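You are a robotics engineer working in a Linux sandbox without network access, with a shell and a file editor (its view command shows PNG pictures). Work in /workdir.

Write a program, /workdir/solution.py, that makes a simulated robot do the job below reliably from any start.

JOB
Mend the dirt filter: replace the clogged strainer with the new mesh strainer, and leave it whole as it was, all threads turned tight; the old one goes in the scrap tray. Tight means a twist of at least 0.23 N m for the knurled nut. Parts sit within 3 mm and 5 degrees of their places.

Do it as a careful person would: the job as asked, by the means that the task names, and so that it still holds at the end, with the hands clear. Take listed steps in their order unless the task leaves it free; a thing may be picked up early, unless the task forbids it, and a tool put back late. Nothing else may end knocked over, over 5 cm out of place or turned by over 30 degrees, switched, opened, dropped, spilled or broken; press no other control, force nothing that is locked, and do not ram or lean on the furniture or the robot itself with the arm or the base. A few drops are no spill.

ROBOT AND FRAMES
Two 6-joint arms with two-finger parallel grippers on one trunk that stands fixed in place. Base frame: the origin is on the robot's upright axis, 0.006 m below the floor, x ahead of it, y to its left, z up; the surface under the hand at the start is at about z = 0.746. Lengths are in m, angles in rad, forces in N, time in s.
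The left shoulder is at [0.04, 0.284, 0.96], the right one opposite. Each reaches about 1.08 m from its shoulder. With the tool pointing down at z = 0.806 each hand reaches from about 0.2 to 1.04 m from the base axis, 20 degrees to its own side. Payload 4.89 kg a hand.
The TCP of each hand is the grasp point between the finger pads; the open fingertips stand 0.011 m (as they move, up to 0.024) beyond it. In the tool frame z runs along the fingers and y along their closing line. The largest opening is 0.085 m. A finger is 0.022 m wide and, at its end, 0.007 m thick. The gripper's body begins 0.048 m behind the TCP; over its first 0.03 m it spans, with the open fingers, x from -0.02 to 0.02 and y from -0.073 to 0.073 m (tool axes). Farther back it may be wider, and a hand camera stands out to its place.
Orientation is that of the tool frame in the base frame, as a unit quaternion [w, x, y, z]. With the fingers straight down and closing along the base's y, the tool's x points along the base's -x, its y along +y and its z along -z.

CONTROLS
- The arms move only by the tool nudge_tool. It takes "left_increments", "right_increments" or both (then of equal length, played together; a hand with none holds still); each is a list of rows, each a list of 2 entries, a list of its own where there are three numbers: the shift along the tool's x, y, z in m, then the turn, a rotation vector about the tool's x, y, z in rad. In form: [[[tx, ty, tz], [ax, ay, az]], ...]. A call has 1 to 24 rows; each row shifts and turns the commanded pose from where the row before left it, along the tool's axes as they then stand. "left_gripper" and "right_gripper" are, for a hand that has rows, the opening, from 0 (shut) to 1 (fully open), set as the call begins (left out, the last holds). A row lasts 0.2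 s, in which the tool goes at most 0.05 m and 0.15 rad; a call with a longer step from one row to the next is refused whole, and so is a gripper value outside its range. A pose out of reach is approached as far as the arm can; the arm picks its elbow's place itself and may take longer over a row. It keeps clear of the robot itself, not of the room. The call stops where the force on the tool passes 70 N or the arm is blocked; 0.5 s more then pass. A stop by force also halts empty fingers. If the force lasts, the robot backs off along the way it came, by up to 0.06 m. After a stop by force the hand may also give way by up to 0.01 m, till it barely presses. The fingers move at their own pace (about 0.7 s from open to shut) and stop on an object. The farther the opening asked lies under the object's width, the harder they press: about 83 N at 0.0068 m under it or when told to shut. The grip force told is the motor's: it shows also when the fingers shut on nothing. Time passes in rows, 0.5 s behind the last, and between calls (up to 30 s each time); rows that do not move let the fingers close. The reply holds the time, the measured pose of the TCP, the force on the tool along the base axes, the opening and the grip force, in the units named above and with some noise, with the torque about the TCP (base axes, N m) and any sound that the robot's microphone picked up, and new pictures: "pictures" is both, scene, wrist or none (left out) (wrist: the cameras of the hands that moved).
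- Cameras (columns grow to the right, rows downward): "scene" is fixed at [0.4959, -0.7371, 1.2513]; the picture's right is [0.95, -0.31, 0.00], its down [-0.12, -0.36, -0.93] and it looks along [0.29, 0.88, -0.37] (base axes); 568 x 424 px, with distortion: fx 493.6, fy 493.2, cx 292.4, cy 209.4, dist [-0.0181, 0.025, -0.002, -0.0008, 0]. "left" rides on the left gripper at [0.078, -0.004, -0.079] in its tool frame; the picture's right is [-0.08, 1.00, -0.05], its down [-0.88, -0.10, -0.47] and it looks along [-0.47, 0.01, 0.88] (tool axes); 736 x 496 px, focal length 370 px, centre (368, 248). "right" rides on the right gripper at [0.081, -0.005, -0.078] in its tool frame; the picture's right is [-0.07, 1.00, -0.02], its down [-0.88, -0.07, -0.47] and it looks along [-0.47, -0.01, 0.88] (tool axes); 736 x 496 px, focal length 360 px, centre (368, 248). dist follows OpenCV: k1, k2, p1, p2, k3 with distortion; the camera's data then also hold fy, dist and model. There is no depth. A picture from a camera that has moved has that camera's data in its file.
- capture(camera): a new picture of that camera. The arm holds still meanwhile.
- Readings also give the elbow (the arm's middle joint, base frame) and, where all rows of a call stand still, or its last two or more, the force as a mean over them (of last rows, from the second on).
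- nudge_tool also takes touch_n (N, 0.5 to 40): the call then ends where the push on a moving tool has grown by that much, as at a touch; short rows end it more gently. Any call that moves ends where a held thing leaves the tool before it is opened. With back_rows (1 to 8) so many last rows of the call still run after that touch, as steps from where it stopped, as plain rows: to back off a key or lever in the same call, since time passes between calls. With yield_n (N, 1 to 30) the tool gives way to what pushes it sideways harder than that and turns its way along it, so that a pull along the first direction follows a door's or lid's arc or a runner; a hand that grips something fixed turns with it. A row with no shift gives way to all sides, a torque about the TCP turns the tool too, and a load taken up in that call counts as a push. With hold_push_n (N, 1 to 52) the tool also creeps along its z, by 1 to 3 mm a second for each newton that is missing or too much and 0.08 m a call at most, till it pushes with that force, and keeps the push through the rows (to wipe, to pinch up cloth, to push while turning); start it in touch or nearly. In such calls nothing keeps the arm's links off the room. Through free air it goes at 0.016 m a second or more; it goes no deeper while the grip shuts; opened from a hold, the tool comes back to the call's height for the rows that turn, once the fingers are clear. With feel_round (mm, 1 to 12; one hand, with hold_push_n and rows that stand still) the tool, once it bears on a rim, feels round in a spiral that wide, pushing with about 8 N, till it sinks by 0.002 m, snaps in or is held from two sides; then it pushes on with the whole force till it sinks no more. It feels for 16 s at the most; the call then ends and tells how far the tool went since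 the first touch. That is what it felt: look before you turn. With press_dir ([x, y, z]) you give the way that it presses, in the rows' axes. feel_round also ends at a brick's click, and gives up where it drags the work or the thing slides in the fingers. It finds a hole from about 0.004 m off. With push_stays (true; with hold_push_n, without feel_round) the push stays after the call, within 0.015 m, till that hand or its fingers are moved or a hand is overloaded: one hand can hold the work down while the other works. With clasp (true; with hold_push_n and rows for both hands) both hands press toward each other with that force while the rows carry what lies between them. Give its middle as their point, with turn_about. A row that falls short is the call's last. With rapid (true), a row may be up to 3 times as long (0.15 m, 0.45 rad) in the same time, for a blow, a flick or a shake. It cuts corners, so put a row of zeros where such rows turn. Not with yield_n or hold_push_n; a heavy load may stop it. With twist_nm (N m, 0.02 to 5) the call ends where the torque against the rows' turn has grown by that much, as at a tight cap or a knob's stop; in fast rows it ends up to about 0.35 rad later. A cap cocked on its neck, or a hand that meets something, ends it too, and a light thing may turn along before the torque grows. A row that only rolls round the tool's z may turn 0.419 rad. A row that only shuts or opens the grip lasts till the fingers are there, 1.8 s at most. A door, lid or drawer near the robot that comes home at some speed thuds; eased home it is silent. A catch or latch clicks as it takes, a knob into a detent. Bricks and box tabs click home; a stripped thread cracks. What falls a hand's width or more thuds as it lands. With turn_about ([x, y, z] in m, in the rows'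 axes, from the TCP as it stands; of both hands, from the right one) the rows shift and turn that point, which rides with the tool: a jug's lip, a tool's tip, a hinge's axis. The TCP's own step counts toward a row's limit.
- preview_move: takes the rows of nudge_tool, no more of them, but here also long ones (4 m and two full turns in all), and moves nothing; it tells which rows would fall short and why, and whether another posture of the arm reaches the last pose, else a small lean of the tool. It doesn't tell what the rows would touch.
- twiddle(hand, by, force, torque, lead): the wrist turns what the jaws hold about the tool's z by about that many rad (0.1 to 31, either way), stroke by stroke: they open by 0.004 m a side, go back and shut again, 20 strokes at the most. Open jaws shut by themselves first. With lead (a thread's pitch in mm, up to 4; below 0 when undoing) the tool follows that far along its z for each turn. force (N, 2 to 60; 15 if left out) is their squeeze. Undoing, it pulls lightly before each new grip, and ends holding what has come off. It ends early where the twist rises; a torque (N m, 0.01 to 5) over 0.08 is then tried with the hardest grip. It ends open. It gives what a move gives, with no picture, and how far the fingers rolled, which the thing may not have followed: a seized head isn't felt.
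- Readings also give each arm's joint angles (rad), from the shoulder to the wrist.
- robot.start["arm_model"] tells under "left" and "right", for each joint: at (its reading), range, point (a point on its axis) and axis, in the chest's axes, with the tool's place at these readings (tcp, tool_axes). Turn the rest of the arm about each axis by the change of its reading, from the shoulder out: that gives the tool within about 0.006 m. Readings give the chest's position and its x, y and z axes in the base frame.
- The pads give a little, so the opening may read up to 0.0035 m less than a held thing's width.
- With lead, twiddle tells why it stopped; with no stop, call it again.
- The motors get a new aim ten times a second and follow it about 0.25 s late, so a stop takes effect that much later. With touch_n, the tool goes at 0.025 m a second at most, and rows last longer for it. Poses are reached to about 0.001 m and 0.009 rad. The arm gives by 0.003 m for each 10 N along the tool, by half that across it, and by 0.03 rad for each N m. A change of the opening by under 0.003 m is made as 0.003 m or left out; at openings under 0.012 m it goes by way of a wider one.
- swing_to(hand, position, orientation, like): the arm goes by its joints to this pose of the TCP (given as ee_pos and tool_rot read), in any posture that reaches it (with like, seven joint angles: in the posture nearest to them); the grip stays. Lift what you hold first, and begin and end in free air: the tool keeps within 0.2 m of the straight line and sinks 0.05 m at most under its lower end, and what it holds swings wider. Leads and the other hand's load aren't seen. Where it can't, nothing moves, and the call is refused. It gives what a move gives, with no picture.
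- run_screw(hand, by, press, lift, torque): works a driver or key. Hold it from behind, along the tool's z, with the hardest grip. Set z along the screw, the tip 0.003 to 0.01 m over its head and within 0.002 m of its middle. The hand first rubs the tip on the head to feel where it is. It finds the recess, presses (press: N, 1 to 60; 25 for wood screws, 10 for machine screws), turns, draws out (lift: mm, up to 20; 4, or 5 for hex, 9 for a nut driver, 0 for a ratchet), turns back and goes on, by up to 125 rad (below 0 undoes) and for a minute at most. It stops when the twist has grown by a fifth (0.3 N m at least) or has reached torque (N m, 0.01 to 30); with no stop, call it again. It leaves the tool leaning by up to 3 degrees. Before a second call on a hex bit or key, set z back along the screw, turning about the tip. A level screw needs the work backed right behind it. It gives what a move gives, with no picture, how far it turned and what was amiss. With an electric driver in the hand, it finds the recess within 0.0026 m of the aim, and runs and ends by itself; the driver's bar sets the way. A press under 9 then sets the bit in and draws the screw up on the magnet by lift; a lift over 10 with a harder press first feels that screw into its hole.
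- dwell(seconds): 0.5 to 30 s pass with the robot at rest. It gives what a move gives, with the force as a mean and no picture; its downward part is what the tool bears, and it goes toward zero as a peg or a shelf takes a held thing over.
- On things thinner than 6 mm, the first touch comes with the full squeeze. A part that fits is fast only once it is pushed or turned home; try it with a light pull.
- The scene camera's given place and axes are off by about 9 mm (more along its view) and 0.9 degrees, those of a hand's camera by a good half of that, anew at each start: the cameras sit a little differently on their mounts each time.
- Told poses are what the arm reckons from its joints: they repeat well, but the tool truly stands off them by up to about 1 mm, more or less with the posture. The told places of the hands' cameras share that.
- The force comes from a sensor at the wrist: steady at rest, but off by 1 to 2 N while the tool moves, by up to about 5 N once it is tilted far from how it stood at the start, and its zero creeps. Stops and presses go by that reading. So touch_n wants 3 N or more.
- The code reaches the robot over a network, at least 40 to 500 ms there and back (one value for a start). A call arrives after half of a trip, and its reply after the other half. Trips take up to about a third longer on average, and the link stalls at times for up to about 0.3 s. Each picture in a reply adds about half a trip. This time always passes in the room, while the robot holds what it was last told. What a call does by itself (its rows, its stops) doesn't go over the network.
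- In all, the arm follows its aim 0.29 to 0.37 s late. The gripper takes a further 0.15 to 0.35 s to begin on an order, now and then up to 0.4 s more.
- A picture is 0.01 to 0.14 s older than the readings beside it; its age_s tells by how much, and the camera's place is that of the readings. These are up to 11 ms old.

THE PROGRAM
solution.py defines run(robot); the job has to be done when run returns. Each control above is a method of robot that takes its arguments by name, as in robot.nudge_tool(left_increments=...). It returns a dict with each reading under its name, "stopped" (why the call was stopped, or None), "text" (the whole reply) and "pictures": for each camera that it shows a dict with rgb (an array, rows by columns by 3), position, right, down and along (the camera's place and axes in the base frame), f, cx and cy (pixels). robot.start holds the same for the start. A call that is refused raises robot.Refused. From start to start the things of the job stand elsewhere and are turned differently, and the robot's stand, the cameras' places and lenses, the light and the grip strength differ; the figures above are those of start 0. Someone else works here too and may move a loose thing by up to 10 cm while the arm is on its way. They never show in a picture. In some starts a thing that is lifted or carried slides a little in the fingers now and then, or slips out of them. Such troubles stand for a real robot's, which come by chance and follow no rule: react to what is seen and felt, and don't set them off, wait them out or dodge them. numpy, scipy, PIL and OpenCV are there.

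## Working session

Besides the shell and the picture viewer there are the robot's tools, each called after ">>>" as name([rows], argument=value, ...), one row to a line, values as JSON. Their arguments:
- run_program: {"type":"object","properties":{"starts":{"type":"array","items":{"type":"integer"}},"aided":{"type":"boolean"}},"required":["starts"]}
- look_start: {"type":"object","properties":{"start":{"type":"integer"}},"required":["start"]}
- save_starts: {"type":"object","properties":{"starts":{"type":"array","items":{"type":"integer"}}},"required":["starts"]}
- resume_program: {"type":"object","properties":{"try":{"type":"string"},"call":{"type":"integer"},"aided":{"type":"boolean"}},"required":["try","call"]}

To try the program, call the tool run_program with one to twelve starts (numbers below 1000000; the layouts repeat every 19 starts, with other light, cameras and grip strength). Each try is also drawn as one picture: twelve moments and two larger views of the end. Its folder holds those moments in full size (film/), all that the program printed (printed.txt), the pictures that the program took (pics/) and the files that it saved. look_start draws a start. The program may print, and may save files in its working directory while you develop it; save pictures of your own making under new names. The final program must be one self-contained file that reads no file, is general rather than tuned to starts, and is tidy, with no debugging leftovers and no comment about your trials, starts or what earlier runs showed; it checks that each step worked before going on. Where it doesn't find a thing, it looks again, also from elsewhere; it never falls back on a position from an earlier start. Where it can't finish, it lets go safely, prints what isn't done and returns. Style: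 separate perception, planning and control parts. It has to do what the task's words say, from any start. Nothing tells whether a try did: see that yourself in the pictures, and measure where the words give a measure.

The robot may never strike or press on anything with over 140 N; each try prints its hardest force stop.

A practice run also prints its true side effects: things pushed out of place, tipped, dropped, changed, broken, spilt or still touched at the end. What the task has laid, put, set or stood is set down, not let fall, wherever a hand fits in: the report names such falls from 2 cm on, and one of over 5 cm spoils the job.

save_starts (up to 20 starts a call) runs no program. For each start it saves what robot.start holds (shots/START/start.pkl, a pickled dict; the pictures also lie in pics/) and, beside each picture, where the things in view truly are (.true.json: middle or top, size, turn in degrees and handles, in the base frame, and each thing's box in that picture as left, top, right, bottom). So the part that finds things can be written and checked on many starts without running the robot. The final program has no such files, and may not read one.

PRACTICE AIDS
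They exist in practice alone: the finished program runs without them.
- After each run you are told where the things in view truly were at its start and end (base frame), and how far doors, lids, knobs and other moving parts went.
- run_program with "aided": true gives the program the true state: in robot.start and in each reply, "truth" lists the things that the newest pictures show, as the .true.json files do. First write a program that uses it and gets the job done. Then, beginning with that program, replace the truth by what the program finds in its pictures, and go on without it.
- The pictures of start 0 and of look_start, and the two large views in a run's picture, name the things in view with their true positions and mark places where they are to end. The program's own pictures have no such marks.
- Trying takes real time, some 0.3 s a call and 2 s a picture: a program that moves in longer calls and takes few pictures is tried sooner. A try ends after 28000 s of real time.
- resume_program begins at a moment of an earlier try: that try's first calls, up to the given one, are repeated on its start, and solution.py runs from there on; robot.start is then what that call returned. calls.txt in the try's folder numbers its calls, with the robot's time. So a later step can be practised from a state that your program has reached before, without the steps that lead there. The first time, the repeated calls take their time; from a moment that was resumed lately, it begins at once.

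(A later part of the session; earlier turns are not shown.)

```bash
        for search, levels, count in ((standing, [shape.half], 5), (resting, heights, 3), (lodged, heights, 2)):
            for spot in colour_spots(shape, views, self.grid, levels, allowed, count):
                best = max(best, search(self.unhidden(views, spot, name), spot), key=lambda found: found[1])
                if best[1] > CERTAIN and (near is None or search is not standing):
                    return best
        return best
'''
open('p2b_scene.py','w').write(b)
v=open('p2a_view.py').read()
i=v.index("def hull_points"); j=v.index("def calibrate"); v=v[:i]+v[j:]
v=v.replace('''def ramp(''','''FAIRLY_SURE, CERTAIN = 0.5, 0.75


def ramp(''')
v=v.replace('''from 0 to 1."""
''','''from 0 to 1."""
        if colour not in self.likes:
            self.likes[colour] = self._likeness(colour)
        return self.likes[colour] * self.clear

    def _likeness(self, colour):
''').replace("        return like * self.clear","        return like").replace("        self._hide_fingers()\n","        self._hide_fingers()\n        self.likes = {}\n")
open('p2a_view.py','w').write(v)
s=open('p1_model.py').read().replace("from dataclasses","from copy import copy\nfrom dataclasses"); open('p1_model.py','w').write(s)

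k=open('kin.py').read()
k='''

# ======================================================================================
# Planning
# ======================================================================================
'''+k[1:]+'''
    def between(self, start, goal, count):
        """Poses along a straight line that roll the wrist the way its joint allows."""
        rolls = self.roll(*start), self.roll(*goal)
        poses = []
        for t in np.linspace(0, 1, count + 1):
            pos = (1 - t) * start[0] + t * goal[0]
            along = unit((1 - t) * start[1][:, 2] + t * goal[1][:, 2])
            poses.append((pos, self.posture(pos, along)[0] @ turn(UP * np.interp(t, (0, 1), rolls))))
        return poses
'''
open('kin.py','w').write(k)
c=open('p4_control.py').read()
i=c.index("    def _rows_to"); j=c.index("    def to_height")
c=c[:i]+'''    def follow(self, poses, step=0.04, gap=None, **options):
        """Pass through poses, by at most step metres a row. Tells whether a touch or twist ended the move."""
        rows, last = [], (self.aim, self.aim_rot)
        for pose in poses:
            count = max(1, int(np.ceil(np.linalg.norm(pose[0] - last[0]) / step)))
            while True:
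                line = self.kin.between(last, pose, count)
                leg = [(a_rot.T @ (b - a), rotvec(a_rot.T @ b_rot)) for (a, a_rot), (b, b_rot) in zip(line, line[1:])]
                rolled = abs(self.kin.roll(*pose) - self.kin.roll(*last)) / count
                if rolled < 0.3 and max(np.linalg.norm(spin) for _, spin in leg) < 0.145:
                    break
                count += 1 + count // 8
            rows, last = rows + leg, pose
        return any(self._send(rows[i:i + 24], gap, **options) for i in range(0, len(rows), 24))

    def move(self, pos, rot=None, **options):
        return self.follow([(pos, self.aim_rot if rot is None else rot)], **options)

'''+c[j:]
c=c.replace("self.move(pos, rot, step)","self.move(pos, rot, step=step)")
i=c.index("    def roll(self"); j=c.index("    def roll_now")
c=c[:i]+'''    def screw(self, centre, angle, pitch, rate=0.14, **options):
        """Turn clockwise round an upright axis, sinking with a thread. Tells whether a twist ended the turn."""
        angles = np.linspace(0, angle, int(np.ceil(abs(angle) / rate)) + 1)[1:]
        return self.follow([(centre + turn(-UP * a) @ (self.aim - centre) - UP * pitch * a / (2 * np.pi),
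                             turn(-UP * a) @ self.aim_rot) for a in angles], **options)

    def roll_to(self, roll):
        """Roll the wrist alone."""
        angle = roll - self.roll_now()
        count = int(abs(angle) / 0.4) + 1
        self._send([(np.zeros(3), UP * angle / count)] * count)

    def feel_down(self, force, width):
        """Bear down and feel round in a spiral till the load sinks."""
        self._send([self.STILL] * 3, hold_push_n=force, feel_round=width, press_dir=(-self.aim_rot[2]).tolist())

    def view(self, mount):
        self.rest()
        picture = self.robot.capture(camera=self.side)["pictures"][self.side]
        return View(picture, mount, self.pos, self.rot, self.gap)

'''+c[j:]
open('p4_control.py','w').write(c)
E
cat > p3_plan.py <<'E'


def hand_spheres(gap):
    """The hand as spheres (x, y, z, radius) in the tool's axes."""
    tip, inner = fingertip(gap), gap / 2
    finger = np.array([(0.007, inner + 0.004, tip - 0.004, 0.004), (0.002, inner + 0.008, tip - 0.009, 0.006),
                       (0.004, inner + 0.009, tip - 0.023, 0.009), (0.005, inner + 0.016, tip - 0.05, 0.016),
                       (0.003, 0.04 + gap / 5, -0.052, 0.018), (0, 0.02, -0.078, 0.027)])
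    body = [(0, 0, -0.11, 0.042), (0, 0, -0.155, 0.045), (0, 0, -0.2, 0.048), (0, 0, -0.25, 0.06),
            (0.087, 0, -0.09, 0.035), (0.055, 0, -0.11, 0.02), (-0.05, 0, -0.11, 0.027)]
    return np.vstack([finger * [x, y, 1, 1] for x, y in product((-1, 1), repeat=2)] + [body])


def carrying(hold, place, like):
    """The tool pose, turned as little as may be from like, that brings a held part to a place."""
    rot = Rotation.align_vectors([place.axis], [like @ hold.axis])[0].as_matrix() @ like
    return place.middle - rot @ hold.middle, rot


@dataclass(frozen=True)
class Grasp:
    pos: np.ndarray
    rot: np.ndarray
    gap: float


class Planner:
    """Chooses poses, spots and ways for one arm among the things on the table."""

    YAWS = sorted(np.radians(np.arange(-180, 180, 15)), key=abs)

    def __init__(self, kin, world):
        self.kin, self.world = kin, world
        self.yaw = kin.heading(world.foot)

    def spheres(self, pos, rot, gap):
        hand = hand_spheres(gap)
        _, wrist, forearm = self.kin.posture(pos, rot[:, 2])
        neck = forearm + self.kin.offset * level(self.kin.heading(wrist) + np.pi / 2)
        return np.vstack([pos + hand[:, :3] @ rot.T, neck, forearm]), np.append(hand[:, 3], [0.065, 0.065])

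    def clearance(self, pos, rot, gap, blocks):
        """The least room between hand and things. The fingertips may come close to flat ground."""
        centres, radii = self.spheres(pos, rot, gap)
        heights, tips = centres[:, 2] - self.world.floor, radii < 0.01

        def above(height):
            room = heights - radii - height
            return np.where(tips & (room > 0.001), room + 0.02, room)

        return min([above(0).min()] + [
            np.maximum(np.hypot(np.maximum(b.away(centres), 0), np.maximum(heights - b.height, 0)) - radii,
                       above(b.height) if b.height < 0.012 else -1).min() for b in blocks])

    def route(self, start, goal, gap, load=None):
        """Poses from one to another, over whatever is in the way. A load is kept low."""
        blocks = self.world.blocks()
        count = 1 + int(np.linalg.norm((goal[0] - start[0])[:2]) / (0.035 if load is None else 0.02)
                        + abs(self.kin.roll(*goal) - self.kin.roll(*start)) / 0.28
                        + np.linalg.norm(goal[1][:, 2] - start[1][:, 2]) / 0.14)
        poses, heights = self.kin.between(start, goal, count), []
        for pos, rot in poses:
            centres, radii = self.spheres(pos, rot, gap)
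            if load is not None:
                centres, radii = np.vstack([centres, pos + load @ rot.T]), np.append(radii, np.zeros(len(load)))
            under = np.full(len(radii), 0.1 if load is None else 0.004)
            for block in blocks:
                under = np.where(block.away(centres) < radii + 0.027, np.maximum(under, block.height), under)
            rise = (self.world.floor + under + 0.007 + radii - centres[:, 2]).max()
            heights.append(pos[2] + (max(rise, 0) if load is None else rise))
        heights = np.minimum(np.maximum.accumulate(heights), np.maximum.accumulate(heights[::-1])[::-1])
        way = [(at_height(start[0], max(heights[0], start[0][2])), start[1])]
        for (a, a_rot), (b, b_rot), low, high in zip(poses, poses[1:], heights, heights[1:]):
            if high > max(low, way[-1][0][2]) + 0.02:
                way.append((at_height(a, high - 0.005), a_rot))
            if low > high + 0.02:
                way.append((at_height(b, low - 0.005), b_rot))
            way.append((at_height(b, high), b_rot))
        return way

    def outlook(self, target, height, yaw=0.0, back=0.0):
        """A pose in reach whose camera sees the target, from about this high and this far back."""
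        yaw = self.yaw + yaw
        pos = at_height(target - back * level(yaw), self.world.floor + height)
        return within_reach(self.kin, pos, pointing_down(yaw))

    def grip_height(self, name):
        """How far above a part's middle the TCP stands in a straight grasp."""
        shape, scale = self.world.shape(name), self.world.scale
        if name.endswith("strainer"):
            return (ROD_TOP - SEAT[name]) * scale - PALM + 0.005 - shape.half
        tips = shape.half - 0.024 if name == "bowl" else shape.drums[-1, 1] + 0.003
        return tips + fingertip(shape.width)

    def grasp_at(self, name, place, rot, spare=0.018):
        """The grasp of a part with the tool turned so, the fingertips clear of what the part rests on."""
        shape, along = self.world.shape(name), rot[:, 2]
        tip = fingertip(shape.width)
        if -along @ place.axis > 0.85:
            contact = shape.half - 0.005
            depth = self.grip_height(name) - contact
        else:
            contact, depth = shape.drums[-1, 1:].mean() + 0.001 * (len(shape.drums) > 1), tip - 0.012
            if shape.half > 0.02:
                contact = np.sign(-along @ place.axis) * max(0, shape.depth(turn_to_down(along) @ -place.axis) - 0.05)
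        pos = place.middle + contact * place.axis - depth * along
        lowest = pos[2] + tip * along[2] - 0.011 * abs(rot[2, 0])
        short = place.middle[2] - shape.depth(place.axis) + 0.002 - lowest
        return Grasp(pos + max(short, 0) * UP, rot, min(shape.width + spare, JAW_MAX))

    def grasps(self, name, place, leans=(0.0,)):
        """Grasps of a loose part that are clear and in reach, the roomiest and straightest first."""
        blocks = self.world.blocks(without=name)
        if abs(place.axis[2]) > 0.995:
            yaws = [self.yaw + yaw for yaw in self.YAWS]
        else:
            heading = np.arctan2(place.axis[1], place.axis[0])
            yaws = [heading, heading + np.pi]
        rated = []
        for lean, yaw, spare in product(leans, yaws, (0.018, 0.008)):
            grasp = self.grasp_at(name, place, pointing_down(yaw, lean), spare)
            if all(self.kin.reaches(grasp.pos + lift * UP, grasp.rot) for lift in (0, 0.11)):
                room = self.clearance(grasp.pos, grasp.rot, grasp.gap, blocks)
                cost = 0.02 * abs(lean) - 0.002 * np.cos(yaw - self.yaw) - 0.4 * spare - min(room, 0.012)
                if room > 0.0005:
                    rated.append((cost, grasp))
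        return [grasp for _, grasp in sorted(rated, key=lambda pair: pair[0])]

    def set_down_pose(self, name, hold, spot, axis, like, yaws=YAWS):
        """A clear pose in reach that rests the held part on a spot with its axis this way; or None."""
        shape, blocks = self.world.shape(name), self.world.blocks(without=name)
        rot = carrying(hold, Place(spot, axis), like)[1]
        for yaw in yaws:
            turned = turn(UP * yaw) @ rot
            pos = spot + shape.depth(axis) * UP - turned @ hold.middle
            if (all(self.kin.reaches(pos + lift * UP, turned, 0.012) for lift in (0, 0.11))
                    and self.clearance(pos, turned, shape.width + 0.018, blocks) > 0.008):
                return pos, turned
        return None

    def free_spots(self, name, near):
        """Spots on the table with room round them, close to a point and well within reach, the best first."""
        world, cells = self.world, self.world.grid.points
        room = np.min([block.away(cells) for block in world.blocks(without=name)], 0) - world.shape(name).radius
        edge = world.grid.inset(ndimage.binary_fill_holes(world.table | (room < 0.02)))
        stretch = np.linalg.norm((cells - self.kin.base)[..., :2], axis=-1) - self.kin.span
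        cost = (np.linalg.norm((cells - near)[..., :2], axis=-1) + 3 * np.maximum(0.06 - room, 0)
                + np.maximum(0.15 - edge, 0) + 1.5 * np.maximum(stretch + 0.02, 0))
        cost[(room < 0.035) | (edge < 0.06) | ~world.table] = np.inf
        for _ in range(25):
            best = np.unravel_index(cost.argmin(), cost.shape)
            if np.isfinite(cost[best]):
                yield cells[best]
                cost[np.linalg.norm(cells - cells[best], axis=-1) < 0.05] = np.inf

    def parking_pose(self, name, hold, near, like, axis=UP):
        poses = (self.set_down_pose(name, hold, spot, axis, like) for spot in self.free_spots(name, near))
        return next(filter(None, poses), None)

    def tray_pose(self, name, hold, like):
        """The pose that stands the held part in the tray, or else lays it there; or None."""
        tray, now = self.world.tray, like @ hold.axis
        nearer = unit(at_height(self.kin.base - tray.foot, 0))
        axes = [UP] if now[2] > 0.7 else [UP, unit(at_height(now, 0))]
        poses = (self.set_down_pose(name, hold, tray.foot + shift * nearer + TRAY_FLOOR * UP, axis, like)
                 for axis in axes for shift in (0, 0.012))
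        return next(filter(None, poses), None)


def turn_to_down(direction):
    return Rotation.align_vectors([-UP], [direction])[0].as_matrix()


def within_reach(kin, pos, rot):
    """The pose, or one drawn back toward the arm's base and leaning out, that the arm can take."""
    for _ in range(60):
        outward = unit(at_height(pos - kin.base, 0))
        if kin.slack(pos, rot) < 0.015:
            pos = pos - 0.01 * outward
            if rot[2, 2] < -0.9:
                rot = turn(0.025 * np.cross(outward, UP)) @ rot
        elif np.linalg.norm((pos - kin.base)[:2]) < 0.36:
            pos = pos + 0.01 * outward
        elif abs(kin.roll(pos, rot)) > kin.ROLL_LIMIT - 0.05:
            rot = rot @ turn(-0.1 * np.sign(kin.roll(pos, rot)) * UP)
    return pos, rot
E
cat > p5_job.py <<'E'


# ======================================================================================
# The job
# ======================================================================================

PITCH = 0.0015
STROKE = 2.8
TIGHT = 0.5
TRIES = 8


class Lost(Trouble):
    """A thing is nowhere to be seen, or cannot be got at."""


class Eyes:
    """Takes the hand camera to where it sees things, and keeps the world up to date."""

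    def __init__(self, robot, arm, other):
        self.arm, self.mount = arm, Mount()
        views = [View(robot.start["pictures"][a.side], Mount(), a.pos, a.rot, a.gap) for a in (arm, other)]
        other.move(other.kin.base + [0.36, 0.16, 0.2], pointing_down(0.5))
        top = self.spot_filter(views)
        top, views = self.circle_nut(top)
        self.world = World(top - (SEAT["nut"] + 2 * SHAPES["nut"].half) * UP, 1.0)
        self.measure_filter(top, views)
        self.planner = Planner(arm.kin, self.world)
        views += self.look_over(self.world.foot)
        self.world.plate = find_plate(views, self.world.foot, self.world.scale)
        self.world.survey(views)
        self.nut_top = top[2]
        self.search("new strainer", self.world.foot, views[-3:] + views[3:7])

    def spot_filter(self, views):
        """The nut's top, roughly, from the first pictures and as many more as it takes."""
        height = max(self.arm.pos[2], self.arm.kin.base[2] + 0.15)
        for x, y in ((0.55, -0.08), (0.68, -0.02), (0.6, -0.2), (0.5, 0.05), (0.72, -0.15), (0.55, 0.2), (0.6, -0.4)):
            self.arm.move(*within_reach(self.arm.kin, np.array([x, y, height]), pointing_down()), gap=JAW_MAX)
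            views.append(self.arm.view(self.mount))
            top = find_nut_top(views)
            if top is not None:
                return top
        raise Lost("the filter is not to be seen")

    def circle_nut(self, top):
        """Look at the nut from all round, to learn just where it is and how the camera sits."""
        heading, views = self.arm.kin.heading(top), []
        for yaw, lean, sway, height in ((0, 0.35, 0, 0.09), (0, 0.1, 0.35, 0.06), (0, 0.1, -0.35, 0.06),
                                        (-2.6, 0, 0, 0.04), (-1.3, 0, 0, 0.04), (1.3, 0, 0, 0.04),
                                        (2.6, 0, 0, 0.04), (0, 0.35, 0, 0.035), (0, 0, 0, 0.025)):
            rot = turn(level(heading) * sway) @ pointing_down(heading + yaw, lean)
            self.arm.move(*within_reach(self.arm.kin, top + height * UP, rot))
            views.append(self.arm.view(self.mount))
            if len(views) == 3:
                top, _ = calibrate(self.mount, views, top)
        top, miss = calibrate(self.mount, views, top)
        DBG("calib", top, miss, self.mount.error * 1000)
        if miss > 1.5:
            raise Lost("the views of the nut do not agree")
        return top, [view.anew() for view in views]

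    def measure_filter(self, top, views):
        """The filter's size, and so the table's height, from the width of the nut."""
        nut = SHAPES["nut"]
        self.arm.move(top + 0.012 * UP, pointing_down(self.arm.kin.heading(top)), gap=nut.width + 0.02)
        self.arm.jaws(0.92 * nut.width - 0.002)
        scale = (self.arm.gap + 0.0002) / nut.width
        self.arm.jaws(JAW_MAX)
        self.arm.to_height(top[2] + 0.04)
        if not 0.85 < scale < 1.15:
            raise Lost("the nut is not between the fingers")
        self.world = World(top - ((SEAT["nut"] + 2 * nut.half) * scale + 0.0007) * UP, scale)
        self.world.plate = find_plate(views, self.world.foot, scale)
        self.world.leaflet = None

    def look_from(self, pose, gap=JAW_MAX):
        arm = self.arm
        way = self.planner.route((arm.aim, arm.aim_rot), pose, JAW_MAX)
        if way[0][0][2] > arm.aim[2] + 0.002:
            arm.move(*within_reach(arm.kin, *way[0]))
        arm.follow([within_reach(arm.kin, *pose) for pose in way[1:]], gap=gap)
        return arm.view(self.mount)

    def look_over(self, point):
        """Three views from high up, which between them show the table all round a point."""
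        across = level(self.planner.yaw + np.pi / 2)
        return [self.look_from(self.planner.outlook(point + side * across, 0.32, back=back))
                for side, back in ((0.13, 0.06), (0, 0.17), (-0.12, 0.0))]

    def look_round(self, point):
        """Three close views of a point from different sides."""
        return [self.look_from(self.planner.outlook(point, 0.13, yaw, 0.025)) for yaw in (2.1, -2.1, 0)]

    def search_stations(self, near):
        """Where to look for a thing: first near a point, then all over the table."""
        world = self.world
        ring = [world.foot + 0.3 * level(self.planner.yaw + a) for a in np.radians([180, -120, -60, 0, 60, 120])]
        return [near] + sorted(ring, key=lambda point: np.linalg.norm(point - near))

    def search(self, name, near, views=None):
        """Find a part whose place is not known, on the rod or on the table."""
        world = self.world
        world.loose.pop(name, None)
        for station in [near] * bool(views) + self.search_stations(near):
            views = views or self.look_over(station)
            world.survey(views)
            place, sure = world.find(name, views)
            DBG("search", name, place, sure)
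            views = None
            if sure > 0.2:
                place, sure = world.find(name, self.look_round(place.middle), place.middle)
                DBG("closer", name, place, sure, check=(name, place))
            if sure > FAIRLY_SURE:
                world.loose[name] = self.settled(name, place)
                return
        raise Lost(f"the {name} is not to be found")

    def settled(self, name, place):
        """The place with a part that is all but flat on the table taken as just so."""
        shape, axis = self.world.shape(name), place.axis
        if shape.reversible and axis[2] < 0:
            axis = -axis
        if abs(axis[2]) > 0.992 and place.middle[2] - shape.half < self.world.floor + 0.0025:
            return Place(at_height(place.middle, self.world.floor + shape.half), np.sign(axis[2]) * UP)
        return Place(place.middle, axis)

    def height_on_rod(self, name):
        """How far above its seat the part is on the rod, or None if it is not there."""
        world = self.world
        shape, seat = world.shape(name), world.seat(name)
        view = self.look_from((at_height(world.foot, world.rod_top + 0.03), pointing_down(self.planner.yaw)))
        place, sure = find_on_rod(shape, [view], seat, world.rod_top + 0.012 - seat.middle[2] - shape.half + 0.008)
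        DBG("on rod", name, (place.middle[2] - seat.middle[2]) * 1000, sure, check=(name, place))
        return place.middle[2] - seat.middle[2] if sure > FAIRLY_SURE else None

    def check_table(self):
        """Look over the table, and find again whatever is no longer where it was."""
        world = self.world
        gone = world.gone(self.look_from(self.planner.outlook(world.foot, 0.32, back=0.13)))
        if "leaflet" in gone:
            world.leaflet = find_leaflet(self.look_over(world.foot), world.grid) or world.leaflet
        if "tray" in gone or not world.tray:
            self.find_tray()
        for name in set(gone) & set(world.loose):
            self.search(name, world.loose[name].middle)
        if gone: DBG("gone", gone)

    def find_tray(self):
        world = self.world
        near, world.tray = world.tray.foot if world.tray else world.foot, None
        views = []
        for station in self.search_stations(near):
            views += self.look_over(station)
            world.survey(views)
            if world.tray:
                return
        raise Lost("the scrap tray is not to be found")


class Hands:
    """Picks parts up, carries them and sets them down."""

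    def __init__(self, arm, eyes):
        self.arm, self.eyes, self.world, self.planner = arm, eyes, eyes.world, eyes.planner
        self.held = self.hold = self.seen_hold = None

    def load_place(self):
        return self.hold.from_tool(self.arm.pos, self.arm.rot)

    def travel(self, pos, rot, gap=None):
        """Go to above a pose, as low as what stands about allows."""
        arm = self.arm
        load = hull_points(self.world.shape(self.held), self.hold) if self.held else None
        way = self.planner.route((arm.aim, arm.aim_rot), (pos, rot), max(arm.gap, gap or 0), load)
        step = 0.025 if self.held else 0.04
        if way[0][0][2] > arm.aim[2] + 0.001:
            arm.move(*way[0], step=step)
        arm.follow(way[1:], step, gap)

    def feel_table(self):
        """Touch the table, for its exact height and so the filter's size."""
        world, arm = self.world, self.arm
        spot = next(self.planner.free_spots("bowl", world.foot))
        gap = SHAPES["nut"].width
        self.travel(spot, pointing_down(self.planner.yaw), gap)
        arm.to_height(spot[2] + fingertip(gap) + 0.015)
        if not arm.to_height(spot[2] + fingertip(gap) - 0.015, step=0.002, touch_n=4):
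            raise Lost("the table is not where the pictures put it")
        floor = arm.pos[2] - fingertip(arm.gap)
        world.set_floor(floor, (self.eyes.nut_top - 0.0007 - floor) / (SEAT["nut"] + 2 * SHAPES["nut"].half))
        DBG("table", floor, spot[2], world.scale, world.tray, world.leaflet)

    def close_on(self, name, place, squeeze=0.005):
        """Shut the fingers on a part, check its width and see how it sits in them."""
        arm, shape = self.arm, self.world.shape(name)
        arm.jaws(shape.width - squeeze)
        view = arm.view(self.eyes.mount)
        if abs(arm.gap - shape.width) > 0.003 or arm.squeeze < 8:
            DBG("missed", name, arm.gap, arm.squeeze)
            arm.jaws(shape.width + 0.012)
            raise Trouble(f"the fingers missed the {name}")
        fitted, share, _ = fit_place(shape, place, [view], reaches=(6, 3, 2))
        place = fitted if share > FAIRLY_SURE else place
        self.held, self.hold = name, place.in_tool(arm.pos, arm.rot)
        self.seen_hold, _ = find_in_hand(shape, view, self.hold)
        self.world.lift(name)
        DBG("hold", name, self.hold.middle * 1000, round(share, 2), "seen", (self.seen_hold.middle - self.hold.middle) * 1000, self.seen_hold.axis[0], arm.gap, arm.squeeze, check=(name, place))

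    def check_hold(self):
        """See whether the held part has slid or turned in the fingers, and allow for it."""
        shape, view = self.world.shape(self.held), self.arm.view(self.eyes.mount)
        if self.arm.squeeze < 3:
            raise Slipped(f"the {self.held} is no longer in the fingers")
        seen, share = max((find_in_hand(shape, view, self.seen_hold, wide) for wide in (False, True)),
                          key=lambda fit: fit[1] + 0.05 * (np.linalg.norm(fit[0].middle - self.seen_hold.middle) < 5e-4))
        shift, tilt = seen.middle - self.seen_hold.middle, seen.axis - self.seen_hold.axis
        slid = np.linalg.norm(shift) > 0.0005 or np.linalg.norm(tilt) > 0.015
        if slid and share > 0.4:
            self.hold, self.seen_hold = Place(self.hold.middle + shift, unit(self.hold.axis + tilt)), seen
        DBG("SLID" if slid else "in hand", self.held, shift * 1000, np.degrees(np.linalg.norm(tilt)), share, check=(self.held, self.load_place()))
        return slid

    def take_from_rod(self, name, rot, lift=0.0):
        """Grip a part that is on the rod, this far above its seat."""
        place = Place(self.world.seat(name).middle + lift * UP, UP)
        grasp = self.planner.grasp_at(name, place, rot)
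        self.travel(grasp.pos, grasp.rot, grasp.gap)
        if self.arm.move(grasp.pos, grasp.rot, step=0.005, touch_n=6):
            raise Trouble(f"the hand met something on its way to the {name}")
        self.arm.move_exactly(grasp.pos, grasp.rot)
        self.close_on(name, place)

    def draw_off(self):
        """Lift the held part straight off the rod."""
        foot = self.load_place().middle[2] - self.world.shape(self.held).half
        self.arm.to_height(self.arm.pos[2] + self.world.rod_top + 0.007 - foot, step=0.012)

    def pick_up(self, name, grasp):
        """Grip a loose part, watching on the way down that it is still there."""
        arm, world = self.arm, self.world
        shape, place = world.shape(name), world.loose[name]
        hold = place.in_tool(grasp.pos, grasp.rot)
        self.travel(grasp.pos, grasp.rot, grasp.gap)
        over = place.middle[2] + shape.depth(-place.axis) + fingertip(grasp.gap) + 0.015
        for height in (min(over, arm.aim[2]), grasp.pos[2], grasp.pos[2]):
            views = world.unhidden([arm.view(self.eyes.mount)], place.middle, name)
            place, sure = find_shifted(shape, views, place)
            DBG("approach", name, sure, check=(name, place))
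            pos = at_height(place.middle - grasp.rot @ hold.middle, height)
            if sure < FAIRLY_SURE or arm.move(pos, grasp.rot, step=0.005, touch_n=5):
                self.eyes.search(name, world.loose[name].middle)
                raise Trouble(f"the {name} was not where it had been")
            world.loose[name] = place
        arm.move_exactly(pos, grasp.rot)
        self.close_on(name, place)

    def let_go(self):
        self.arm.jaws(self.arm.gap + 0.006)
        self.arm.jaws(self.arm.gap + 0.01)
        self.held = None

    def set_down(self, pose):
        """Carry the held part to a pose, lower it till it rests and let go."""
        arm, name = self.arm, self.held
        if pose is None:
            raise Lost(f"there is no room to set the {name} down")
        goal = self.hold.from_tool(*pose)
        self.travel(*pose)
        if self.check_hold():
            pose = carrying(self.hold, goal, pose[1])
        arm.move(pose[0] + 0.008 * UP, pose[1], step=0.02)
        touched = arm.move(pose[0] - 0.008 * UP, step=0.002, touch_n=4)
        place = self.load_place()
        DBG("set down", name, touched, (arm.pos - pose[0]) * 1000, place.middle)
        if not touched:
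            raise Trouble(f"the {name} found nothing to rest on")
        self.let_go()
        self.world.loose[name] = Place(at_height(place.middle, goal.middle[2]), goal.axis)
        arm.move(arm.aim - 0.03 * arm.aim_rot[:, 2], step=0.015)

    def park(self, axis=UP):
        self.set_down(self.planner.parking_pose(self.held, self.hold, self.load_place().middle, self.arm.aim_rot, axis))

    def put_on_rod(self, lift=0.0, slack=0.0015, like=None):
        """Thread the held part on the rod and push it down to this far above its seat."""
        arm, world, shape = self.arm, self.world, self.world.shape(self.held)
        home = world.seat(self.held).middle[2] + lift

        def pose(z):
            return carrying(self.hold, Place(at_height(world.foot, z), UP), arm.aim_rot if like is None else like)

        above = world.rod_top + shape.half + 0.007
        if np.linalg.norm((self.load_place().middle - world.foot)[:2]) > 0.004:
            self.travel(*pose(above))
            for _ in range(3):
                arm.move_exactly(*pose(above))
                if not self.check_hold():
                    break
            arm.move_exactly(*pose(above - 0.004))
        for attempt in range(6):
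            touched = arm.to_height(pose(home - 0.004)[0][2], step=0.004, touch_n=7)
            short = self.load_place().middle[2] - home
            DBG("push", self.held, touched, round(short * 1000, 1), (self.load_place().middle - world.foot)[:2] * 1000, arm.force)
            if short < slack:
                return
            if attempt % 2 == 0:
                arm.feel_down(8, 4)
            else:
                arm.to_height(arm.aim[2] + 0.004)
                self.check_hold()
                arm.move_exactly(*pose(self.load_place().middle[2]))
        raise Trouble(f"the {self.held} does not go down the rod")


class Job:
    """The steps of the repair, each tried again if it goes wrong."""

    def __init__(self, robot):
        self.robot, self.arm = robot, Arm(robot, "right")
        self.eyes = self.hands = self.world = self.planner = None

    def steps(self):
        yield "find the filter, the new strainer and the tray", None, self.look_about
        for name in ("nut", "ring", "bowl", "insert"):
            yield f"take the {name} off", name, self.take_off
        yield "put the clogged strainer in the scrap tray", "old strainer", self.scrap
        for name in ("new strainer", "insert", "bowl", "ring"):
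            yield f"fit the {name}", name, self.fit
        yield "screw the nut on tight", "nut", self.screw_on

    def look_about(self, _):
        self.eyes = Eyes(self.robot, self.arm, Arm(self.robot, "left"))
        self.hands, self.world, self.planner = Hands(self.arm, self.eyes), self.eyes.world, self.eyes.planner
        self.hands.feel_table()

    def persist(self, name, step):
        for attempt in range(TRIES if name else 1):
            try:
                if attempt:
                    self.recover(name)
                return step(name)
            except Lost:
                raise
            except Trouble as trouble:
                print(f"{trouble}")
        raise Lost("it went wrong too often")

    def recover(self, name):
        """Get back to an empty hand, with the part's place known."""
        hands, world = self.hands, self.world
        near = self.arm.pos
        if hands.held and self.arm.squeeze > 3:
            if np.linalg.norm((hands.load_place().middle - world.foot)[:2]) < 0.015:
                hands.draw_off()
            hands.park()
        hands.held = None
        if name not in world.loose and name not in world.stack:
            self.robot.dwell(seconds=3)
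            if self.eyes.height_on_rod(name) is not None:
                world.stack.append(name)
            else:
                self.eyes.search(name, near)

    def height_on_rod(self, name):
        lift = self.eyes.height_on_rod(name)
        if lift is None:
            self.world.lift(name)
            raise Trouble(f"the {name} is not to be seen on the rod")
        return lift

    def take_off(self, name):
        if name not in self.world.stack:
            self.stand_up(name)
            return
        self.eyes.check_table()
        lift = self.height_on_rod(name)
        if name == "ring" and abs(lift) < 0.004:
            self.world.scale += lift / (SEAT[name] + 2 * SHAPES[name].half)
            lift = 0.0
        if name == "nut":
            self.unscrew(lift)
        else:
            self.hands.take_from_rod(name, pointing_down(self.planner.yaw), lift)
        self.hands.draw_off()
        self.hands.park()

    def scrap(self, name):
        world, planner, hands = self.world, self.planner, self.hands
        self.eyes.check_table()

        def suits_tray(place, grasp):
            return planner.tray_pose(name, place.in_tool(grasp.pos, grasp.rot), grasp.rot)

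        if name in world.stack:
            lift, seat = self.height_on_rod(name), world.seat(name)
            rots = [pointing_down(planner.yaw, lean) for lean in (0, 0.15, 0.3, 0.45)]
            rots = [rot for rot in rots if suits_tray(seat, planner.grasp_at(name, seat, rot))] + rots
            hands.take_from_rod(name, rots[0], lift)
            hands.draw_off()
        else:
            grasps = planner.grasps(name, world.loose[name], spread(0.75, 0.15))
            grasp = next((grasp for grasp in grasps if suits_tray(world.loose[name], grasp)), None)
            if grasp is None:
                raise Lost(f"no grasp gets the {name} to the tray")
            hands.pick_up(name, grasp)
        hands.set_down(planner.tray_pose(name, hands.hold, self.arm.aim_rot))
        place = world.loose.pop(name)
        self.eyes.find_tray()
        view = self.eyes.look_from(planner.outlook(place.middle, 0.16))
        place, sure = find_shifted(world.shape(name), [view], place)
        world.loose[name] = place
        DBG("in tray", sure, world.tray.away(place.middle), check=(name, place))
        if sure < FAIRLY_SURE:
            self.eyes.search(name, place.middle)
        if world.tray.away(world.loose[name].middle) > -0.012:
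            raise Trouble(f"the {name} is not in the tray")

    def stand_up(self, name):
        """See to it that a loose part stands upright where the hand can take it from straight above."""
        world, planner = self.world, self.planner
        for _ in range(4):
            place = world.loose[name]
            if place.tilt < 0.01 and world.plate.away(place.middle) > 0 and planner.grasps(name, place):
                return
            raise Lost("fallen")

    def fetch(self, name):
        self.eyes.check_table()
        self.stand_up(name)
        self.hands.pick_up(name, self.planner.grasps(name, self.world.loose[name])[0])

    def fit(self, name):
        if name in self.world.stack:
            self.hands.take_from_rod(name, pointing_down(self.planner.yaw), self.height_on_rod(name))
        else:
            self.fetch(name)
        self.hands.put_on_rod()
        self.hands.let_go()
        self.world.stack.append(name)
        if abs(self.height_on_rod(name)) > 0.002:
            raise Trouble(f"the {name} is not down on its seat")

    def grip_nut(self, lift, roll, squeeze):
        """Take a fresh grip on the nut, this far above its seat, with the wrist at this roll."""
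        arm, shape = self.arm, self.world.shape("nut")
        pos = self.world.seat("nut").middle + (max(lift, 0.0015) + self.planner.grip_height("nut")) * UP
        rot = arm.kin.posture(pos, -UP)[0] @ turn(UP * roll)
        arm.jaws(shape.width + 0.012)
        arm.roll_to(roll)
        arm.move_exactly(pos, rot)
        arm.jaws(shape.width - squeeze)

    def nut_is_fast(self):
        """Pull lightly to feel whether the thread holds the nut."""
        arm = self.arm
        arm.rest()
        start = arm.pos[2]
        arm.to_height(start + 0.003)
        rise = arm.pos[2] - start
        if rise < 0.0015:
            arm.to_height(start)
        return rise < 0.0015

    def unscrew(self, lift):
        arm, world = self.arm, self.world
        for stroke in range(14):
            self.grip_nut(lift, STROKE, 0.005 if stroke else 0.008)
            start = arm.pos[2]
            self.hands.close_on("nut", Place(world.seat("nut").middle + lift * UP, UP), 0.005 if stroke else 0.008)
            arm.screw(world.foot, -2 * STROKE, PITCH * world.scale)
            lift += arm.pos[2] - start
            if not self.nut_is_fast():
                return
            self.hands.held = None
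            world.stack.append("nut")
        raise Trouble("the nut does not come off")

    def start_thread(self):
        """Set the nut on the rod and turn it till the thread holds it. Gives its height above its seat."""
        arm, world, hands = self.arm, self.world, self.hands
        self.fetch("nut")
        seat = world.seat("nut")
        like = arm.kin.posture(seat.middle, -UP)[0] @ turn(-UP * STROKE)
        hands.put_on_rod(0.007 * world.scale, 0.002, like)
        arm.to_height(arm.pos[2] - 0.0015)
        arm.screw(world.foot, 2 * STROKE, PITCH * world.scale, twist_nm=0.3)
        lift = hands.load_place().middle[2] - seat.middle[2]
        DBG("thread", lift, arm.roll_now(), arm.force)
        if not self.nut_is_fast():
            raise Trouble("the nut's thread has not caught")
        hands.let_go()
        world.stack.append("nut")
        return lift

    def tighten(self, lift):
        """Turn the nut by small steps with a hard grip. Gives the twist that it then bears at rest."""
        arm = self.arm
        self.grip_nut(lift, 0.0, 0.008)
        arm.rest()
        idle = arm.twist
        for _ in range(30):
            arm.screw(self.world.foot, 0.012, 0.0)
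            if idle - arm.twist >= TIGHT:
                arm.rest()
                if idle - arm.twist >= TIGHT:
                    break
        DBG("tighten", _, idle, arm.twist)
        return min(idle, 0.05) - arm.twist

    def screw_on(self, name):
        arm, world = self.arm, self.world
        lift = self.height_on_rod(name) if name in world.stack else self.start_thread()
        twist = 0.0
        for _ in range(14):
            self.grip_nut(lift, -STROKE, 0.004)
            start = arm.pos[2]
            stopped = arm.screw(world.foot, 2 * STROKE, PITCH * world.scale, 0.14 if lift > 0.003 else 0.07, twist_nm=0.2)
            lift += arm.pos[2] - start
            DBG("stroke", round(lift * 1000, 1), stopped, arm.roll_now(), arm.force, arm.twist)
            if stopped or lift < -0.001:
                twist = self.tighten(lift)
                if twist > 0.8 * TIGHT:
                    break
        arm.jaws(world.shape(name).width + 0.012)
        if twist < 0.8 * TIGHT:
            raise Trouble("the nut does not come tight")
        if self.height_on_rod(name) > 0.002:
            self.unscrew(lift)
            raise Trouble("the nut binds above its seat")
        print(f"The nut is on its seat and bore {twist:.2f} N m.")

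    def withdraw(self):
        """Set down what is still held, open the hand and take it out of the way."""
        arm = self.arm
        if self.hands and self.hands.held and arm.squeeze > 3:
            arm.to_height(self.world.floor, step=0.005, touch_n=5)
        arm.jaws(arm.gap + 0.015)
        if self.planner:
            self.eyes.look_from(self.planner.outlook(self.world.foot, 0.34, back=0.2))


def run(robot):
    job = Job(robot)
    steps = list(job.steps())
    try:
        while steps:
            job.persist(*steps[0][1:])
            steps.pop(0)
        print("The filter is mended.")
    except (Trouble, robot.Refused) as trouble:
        print(f"Stopped: {trouble}. Not done: {'; '.join(step[0] for step in steps)}.")
    try:
        job.withdraw()
    except (Trouble, robot.Refused) as trouble:
        print(f"The hand could not be withdrawn: {trouble}.")
E
python3 - <<'E'
b=open('p2b_scene.py').read()
b=b.replace('''    def shape(self, name):''','''    def set_floor(self, height, scale):
        self.foot, self.scale = at_height(self.foot, height), scale
        self.grid = Grid(self.foot)
        self.plate, self.leaflet, self.tray = (block and replace(block, foot=at_height(block.foot, height))
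                                               for block in (self.plate, self.leaflet, self.tray))
        for name, place in self.loose.items():
            axis = UP if place.tilt < 0.2 else place.axis
            self.loose[name] = Place(at_height(place.middle, height + self.shape(name).depth(axis)), axis)

    def lift(self, name):
        """Note that a part is no longer where it was."""
        self.loose.pop(name, None)
        self.stack = [other for other in self.stack if other != name]

    def shape(self, name):''')
open('p2b_scene.py','w').write(b)
s=open('p1_model.py').read().replace("import dataclass","import dataclass, replace"); open('p1_model.py','w').write(s)
d=open('debug.py').read()
d=d.replace("_run=run",'''_NAMES={'nut':'knurled nut','ring':'magnet ring','bowl':'filter bowl','insert':'swirl insert','old strainer':'clogged strainer','new strainer':'mesh strainer'}
def DBG(*a,check=None):
    t=' '.join(('%.4g'%x if isinstance(x,float) else str(x.round(1 if abs(x).max()>1.5 else 4)) if isinstance(x,np.ndarray) else str(x)) for x in a)
    if check and check[1] is not None and _NAMES[check[0]] in SPY.T:
        T=SPY.T[_NAMES[check[0]]]; t+='  ERR %s tilt %.0f/%s'%(((check[1].middle-T['centre'])*1000).round(1),np.degrees(check[1].tilt),T['tilt'])
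    t='[%d %.0fs] '%(SPY.n,SPY.last['time'])+t
    SPY.log.append('## '+t); open('dbg.txt','a').write(t+'\\n')
_run=run''').replace("            print('  !! call',s.n,'t',r['time'],","            DBG('  !! call',")
open('debug.py','w').write(d)
E
cat > build.sh <<'E'
#!/bin/bash
# build.sh dev|final [extra]
cd /workdir/dev
cat p1_model.py p2a_view.py p2b_scene.py kin.py p3_plan.py p4_control.py p5_job.py > /tmp/all.py
if [ "$1" = final ]; then grep -v 'DBG(' /tmp/all.py > ../solution.py; else cat /tmp/all.py $2 debug.py > ../solution.py; fi
python3 -m py_compile ../solution.py; wc -l ../solution.py
E
chmod +x build.sh; ./build.sh dev; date
```

```text
1805 ../solution.py
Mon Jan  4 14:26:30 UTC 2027
```

>>> run_program(starts=[21], aided=true)

```text
start 21: the program crashed; ended at 65 s after 44 calls; force stops 0; side effects: none; picture: runs/015_start21/film.png
truly, at the start (base frame, m): mesh strainer middle [0.515, -0.237, 0.782], turned -13.0 degrees; filter bowl middle [0.633, -0.093, 0.841], turned -95.0 degrees; magnet ring middle [0.633, -0.093, 0.893], turned -95.0 degrees; knurled nut middle [0.633, -0.093, 0.909], turned -95.0 degrees; scrap tray top [0.628, 0.135, 0.754], turned -92.0 degrees
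truly, at the end (base frame, m): mesh strainer middle [0.515, -0.237, 0.782], turned -13.0 degrees; filter bowl middle [0.633, -0.093, 0.841], turned -95.0 degrees; magnet ring middle [0.633, -0.093, 0.893], turned -95.0 degrees; knurled nut middle [0.633, -0.093, 0.909], turned -94.0 degrees; scrap tray top [0.628, 0.135, 0.754], turned -92.0 degrees; leaflet middle [0.96, -0.116, 0.885], turned -87.0 degrees
Traceback (most recent call last):
  File "solution.py", line 1803, in run
    try: _run(SPY)
         ~~~~^^^^^
  File "solution.py", line 1755, in run
    job.persist(*steps[0][1:])
    ~~~~~~~~~~~^^^^^^^^^^^^^^^
  File "solution.py", line 1549, in persist
    return step(name)
  File "solution.py", line 1540, in look_about
    self.eyes = Eyes(self.robot, self.arm, Arm(self.robot, "left"))
                ~~~~^^^^^^^^^^^^^^^^^^^^^^^^^^^^^^^^^^^^^^^^^^^^^^^
  File "solution.py", line 1240, in __init__
    self.search("new strainer", self.world.foot, views[-3:] + views[3:7])
    ~~~~~~~~~~~^^^^^^^^^^^^^^^^^^^^^^^^^^^^^^^^^^^^^^^^^^^^^^^^^^^^^^^^^^
  File "solution.py", line 1315, in search
    place, sure = world.find(name, views)
                  ~~~~~~~~~~^^^^^^^^^^^^^
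  File "solution.py", line 841, in find
    best = max(best, search(self.unhidden(views, spot, name), spot), key=lambda found: found[1])
                     ~~~~~~^^^^^^^^^^^^^^^^^^^^^^^^^^^^^^^^^^^^^^^^
  File "solution.py", line 829, in standing
    return find_shifted(shape, seen, Place(spot, UP))
  File "solution.py", line 682, in find_shifted
    return best_fit(shape, views, [place], box_corners(*[spread(reach, 0.001)] * 2, [0]), (X, Y))
  File "solution.py", line 670, in best_fit
    sure = share * looks_right(shape, place, views)
                   ~~~~~~~~~~~^^^^^^^^^^^^^^^^^^^^^
  File "solution.py", line 655, in looks_right
    mouth = Shape(shape.colour, np.array([[0.8 * shape.bores[int(facing > 0)], end, end]]), shape.bores)
TypeError: Shape.__init__() missing 2 required positional arguments: 'width' and 'reversible'
```

```bash
cd /workdir; cut -c1-210 $(ls -d runs/* | tail -1)/dbg.txt
```

```text
[31 46s] calib [ 0.6325 -0.0931  0.918 ] 0.2111 [-6.1  1.5 -5.2 -5.8 -0.8 15.2]
```

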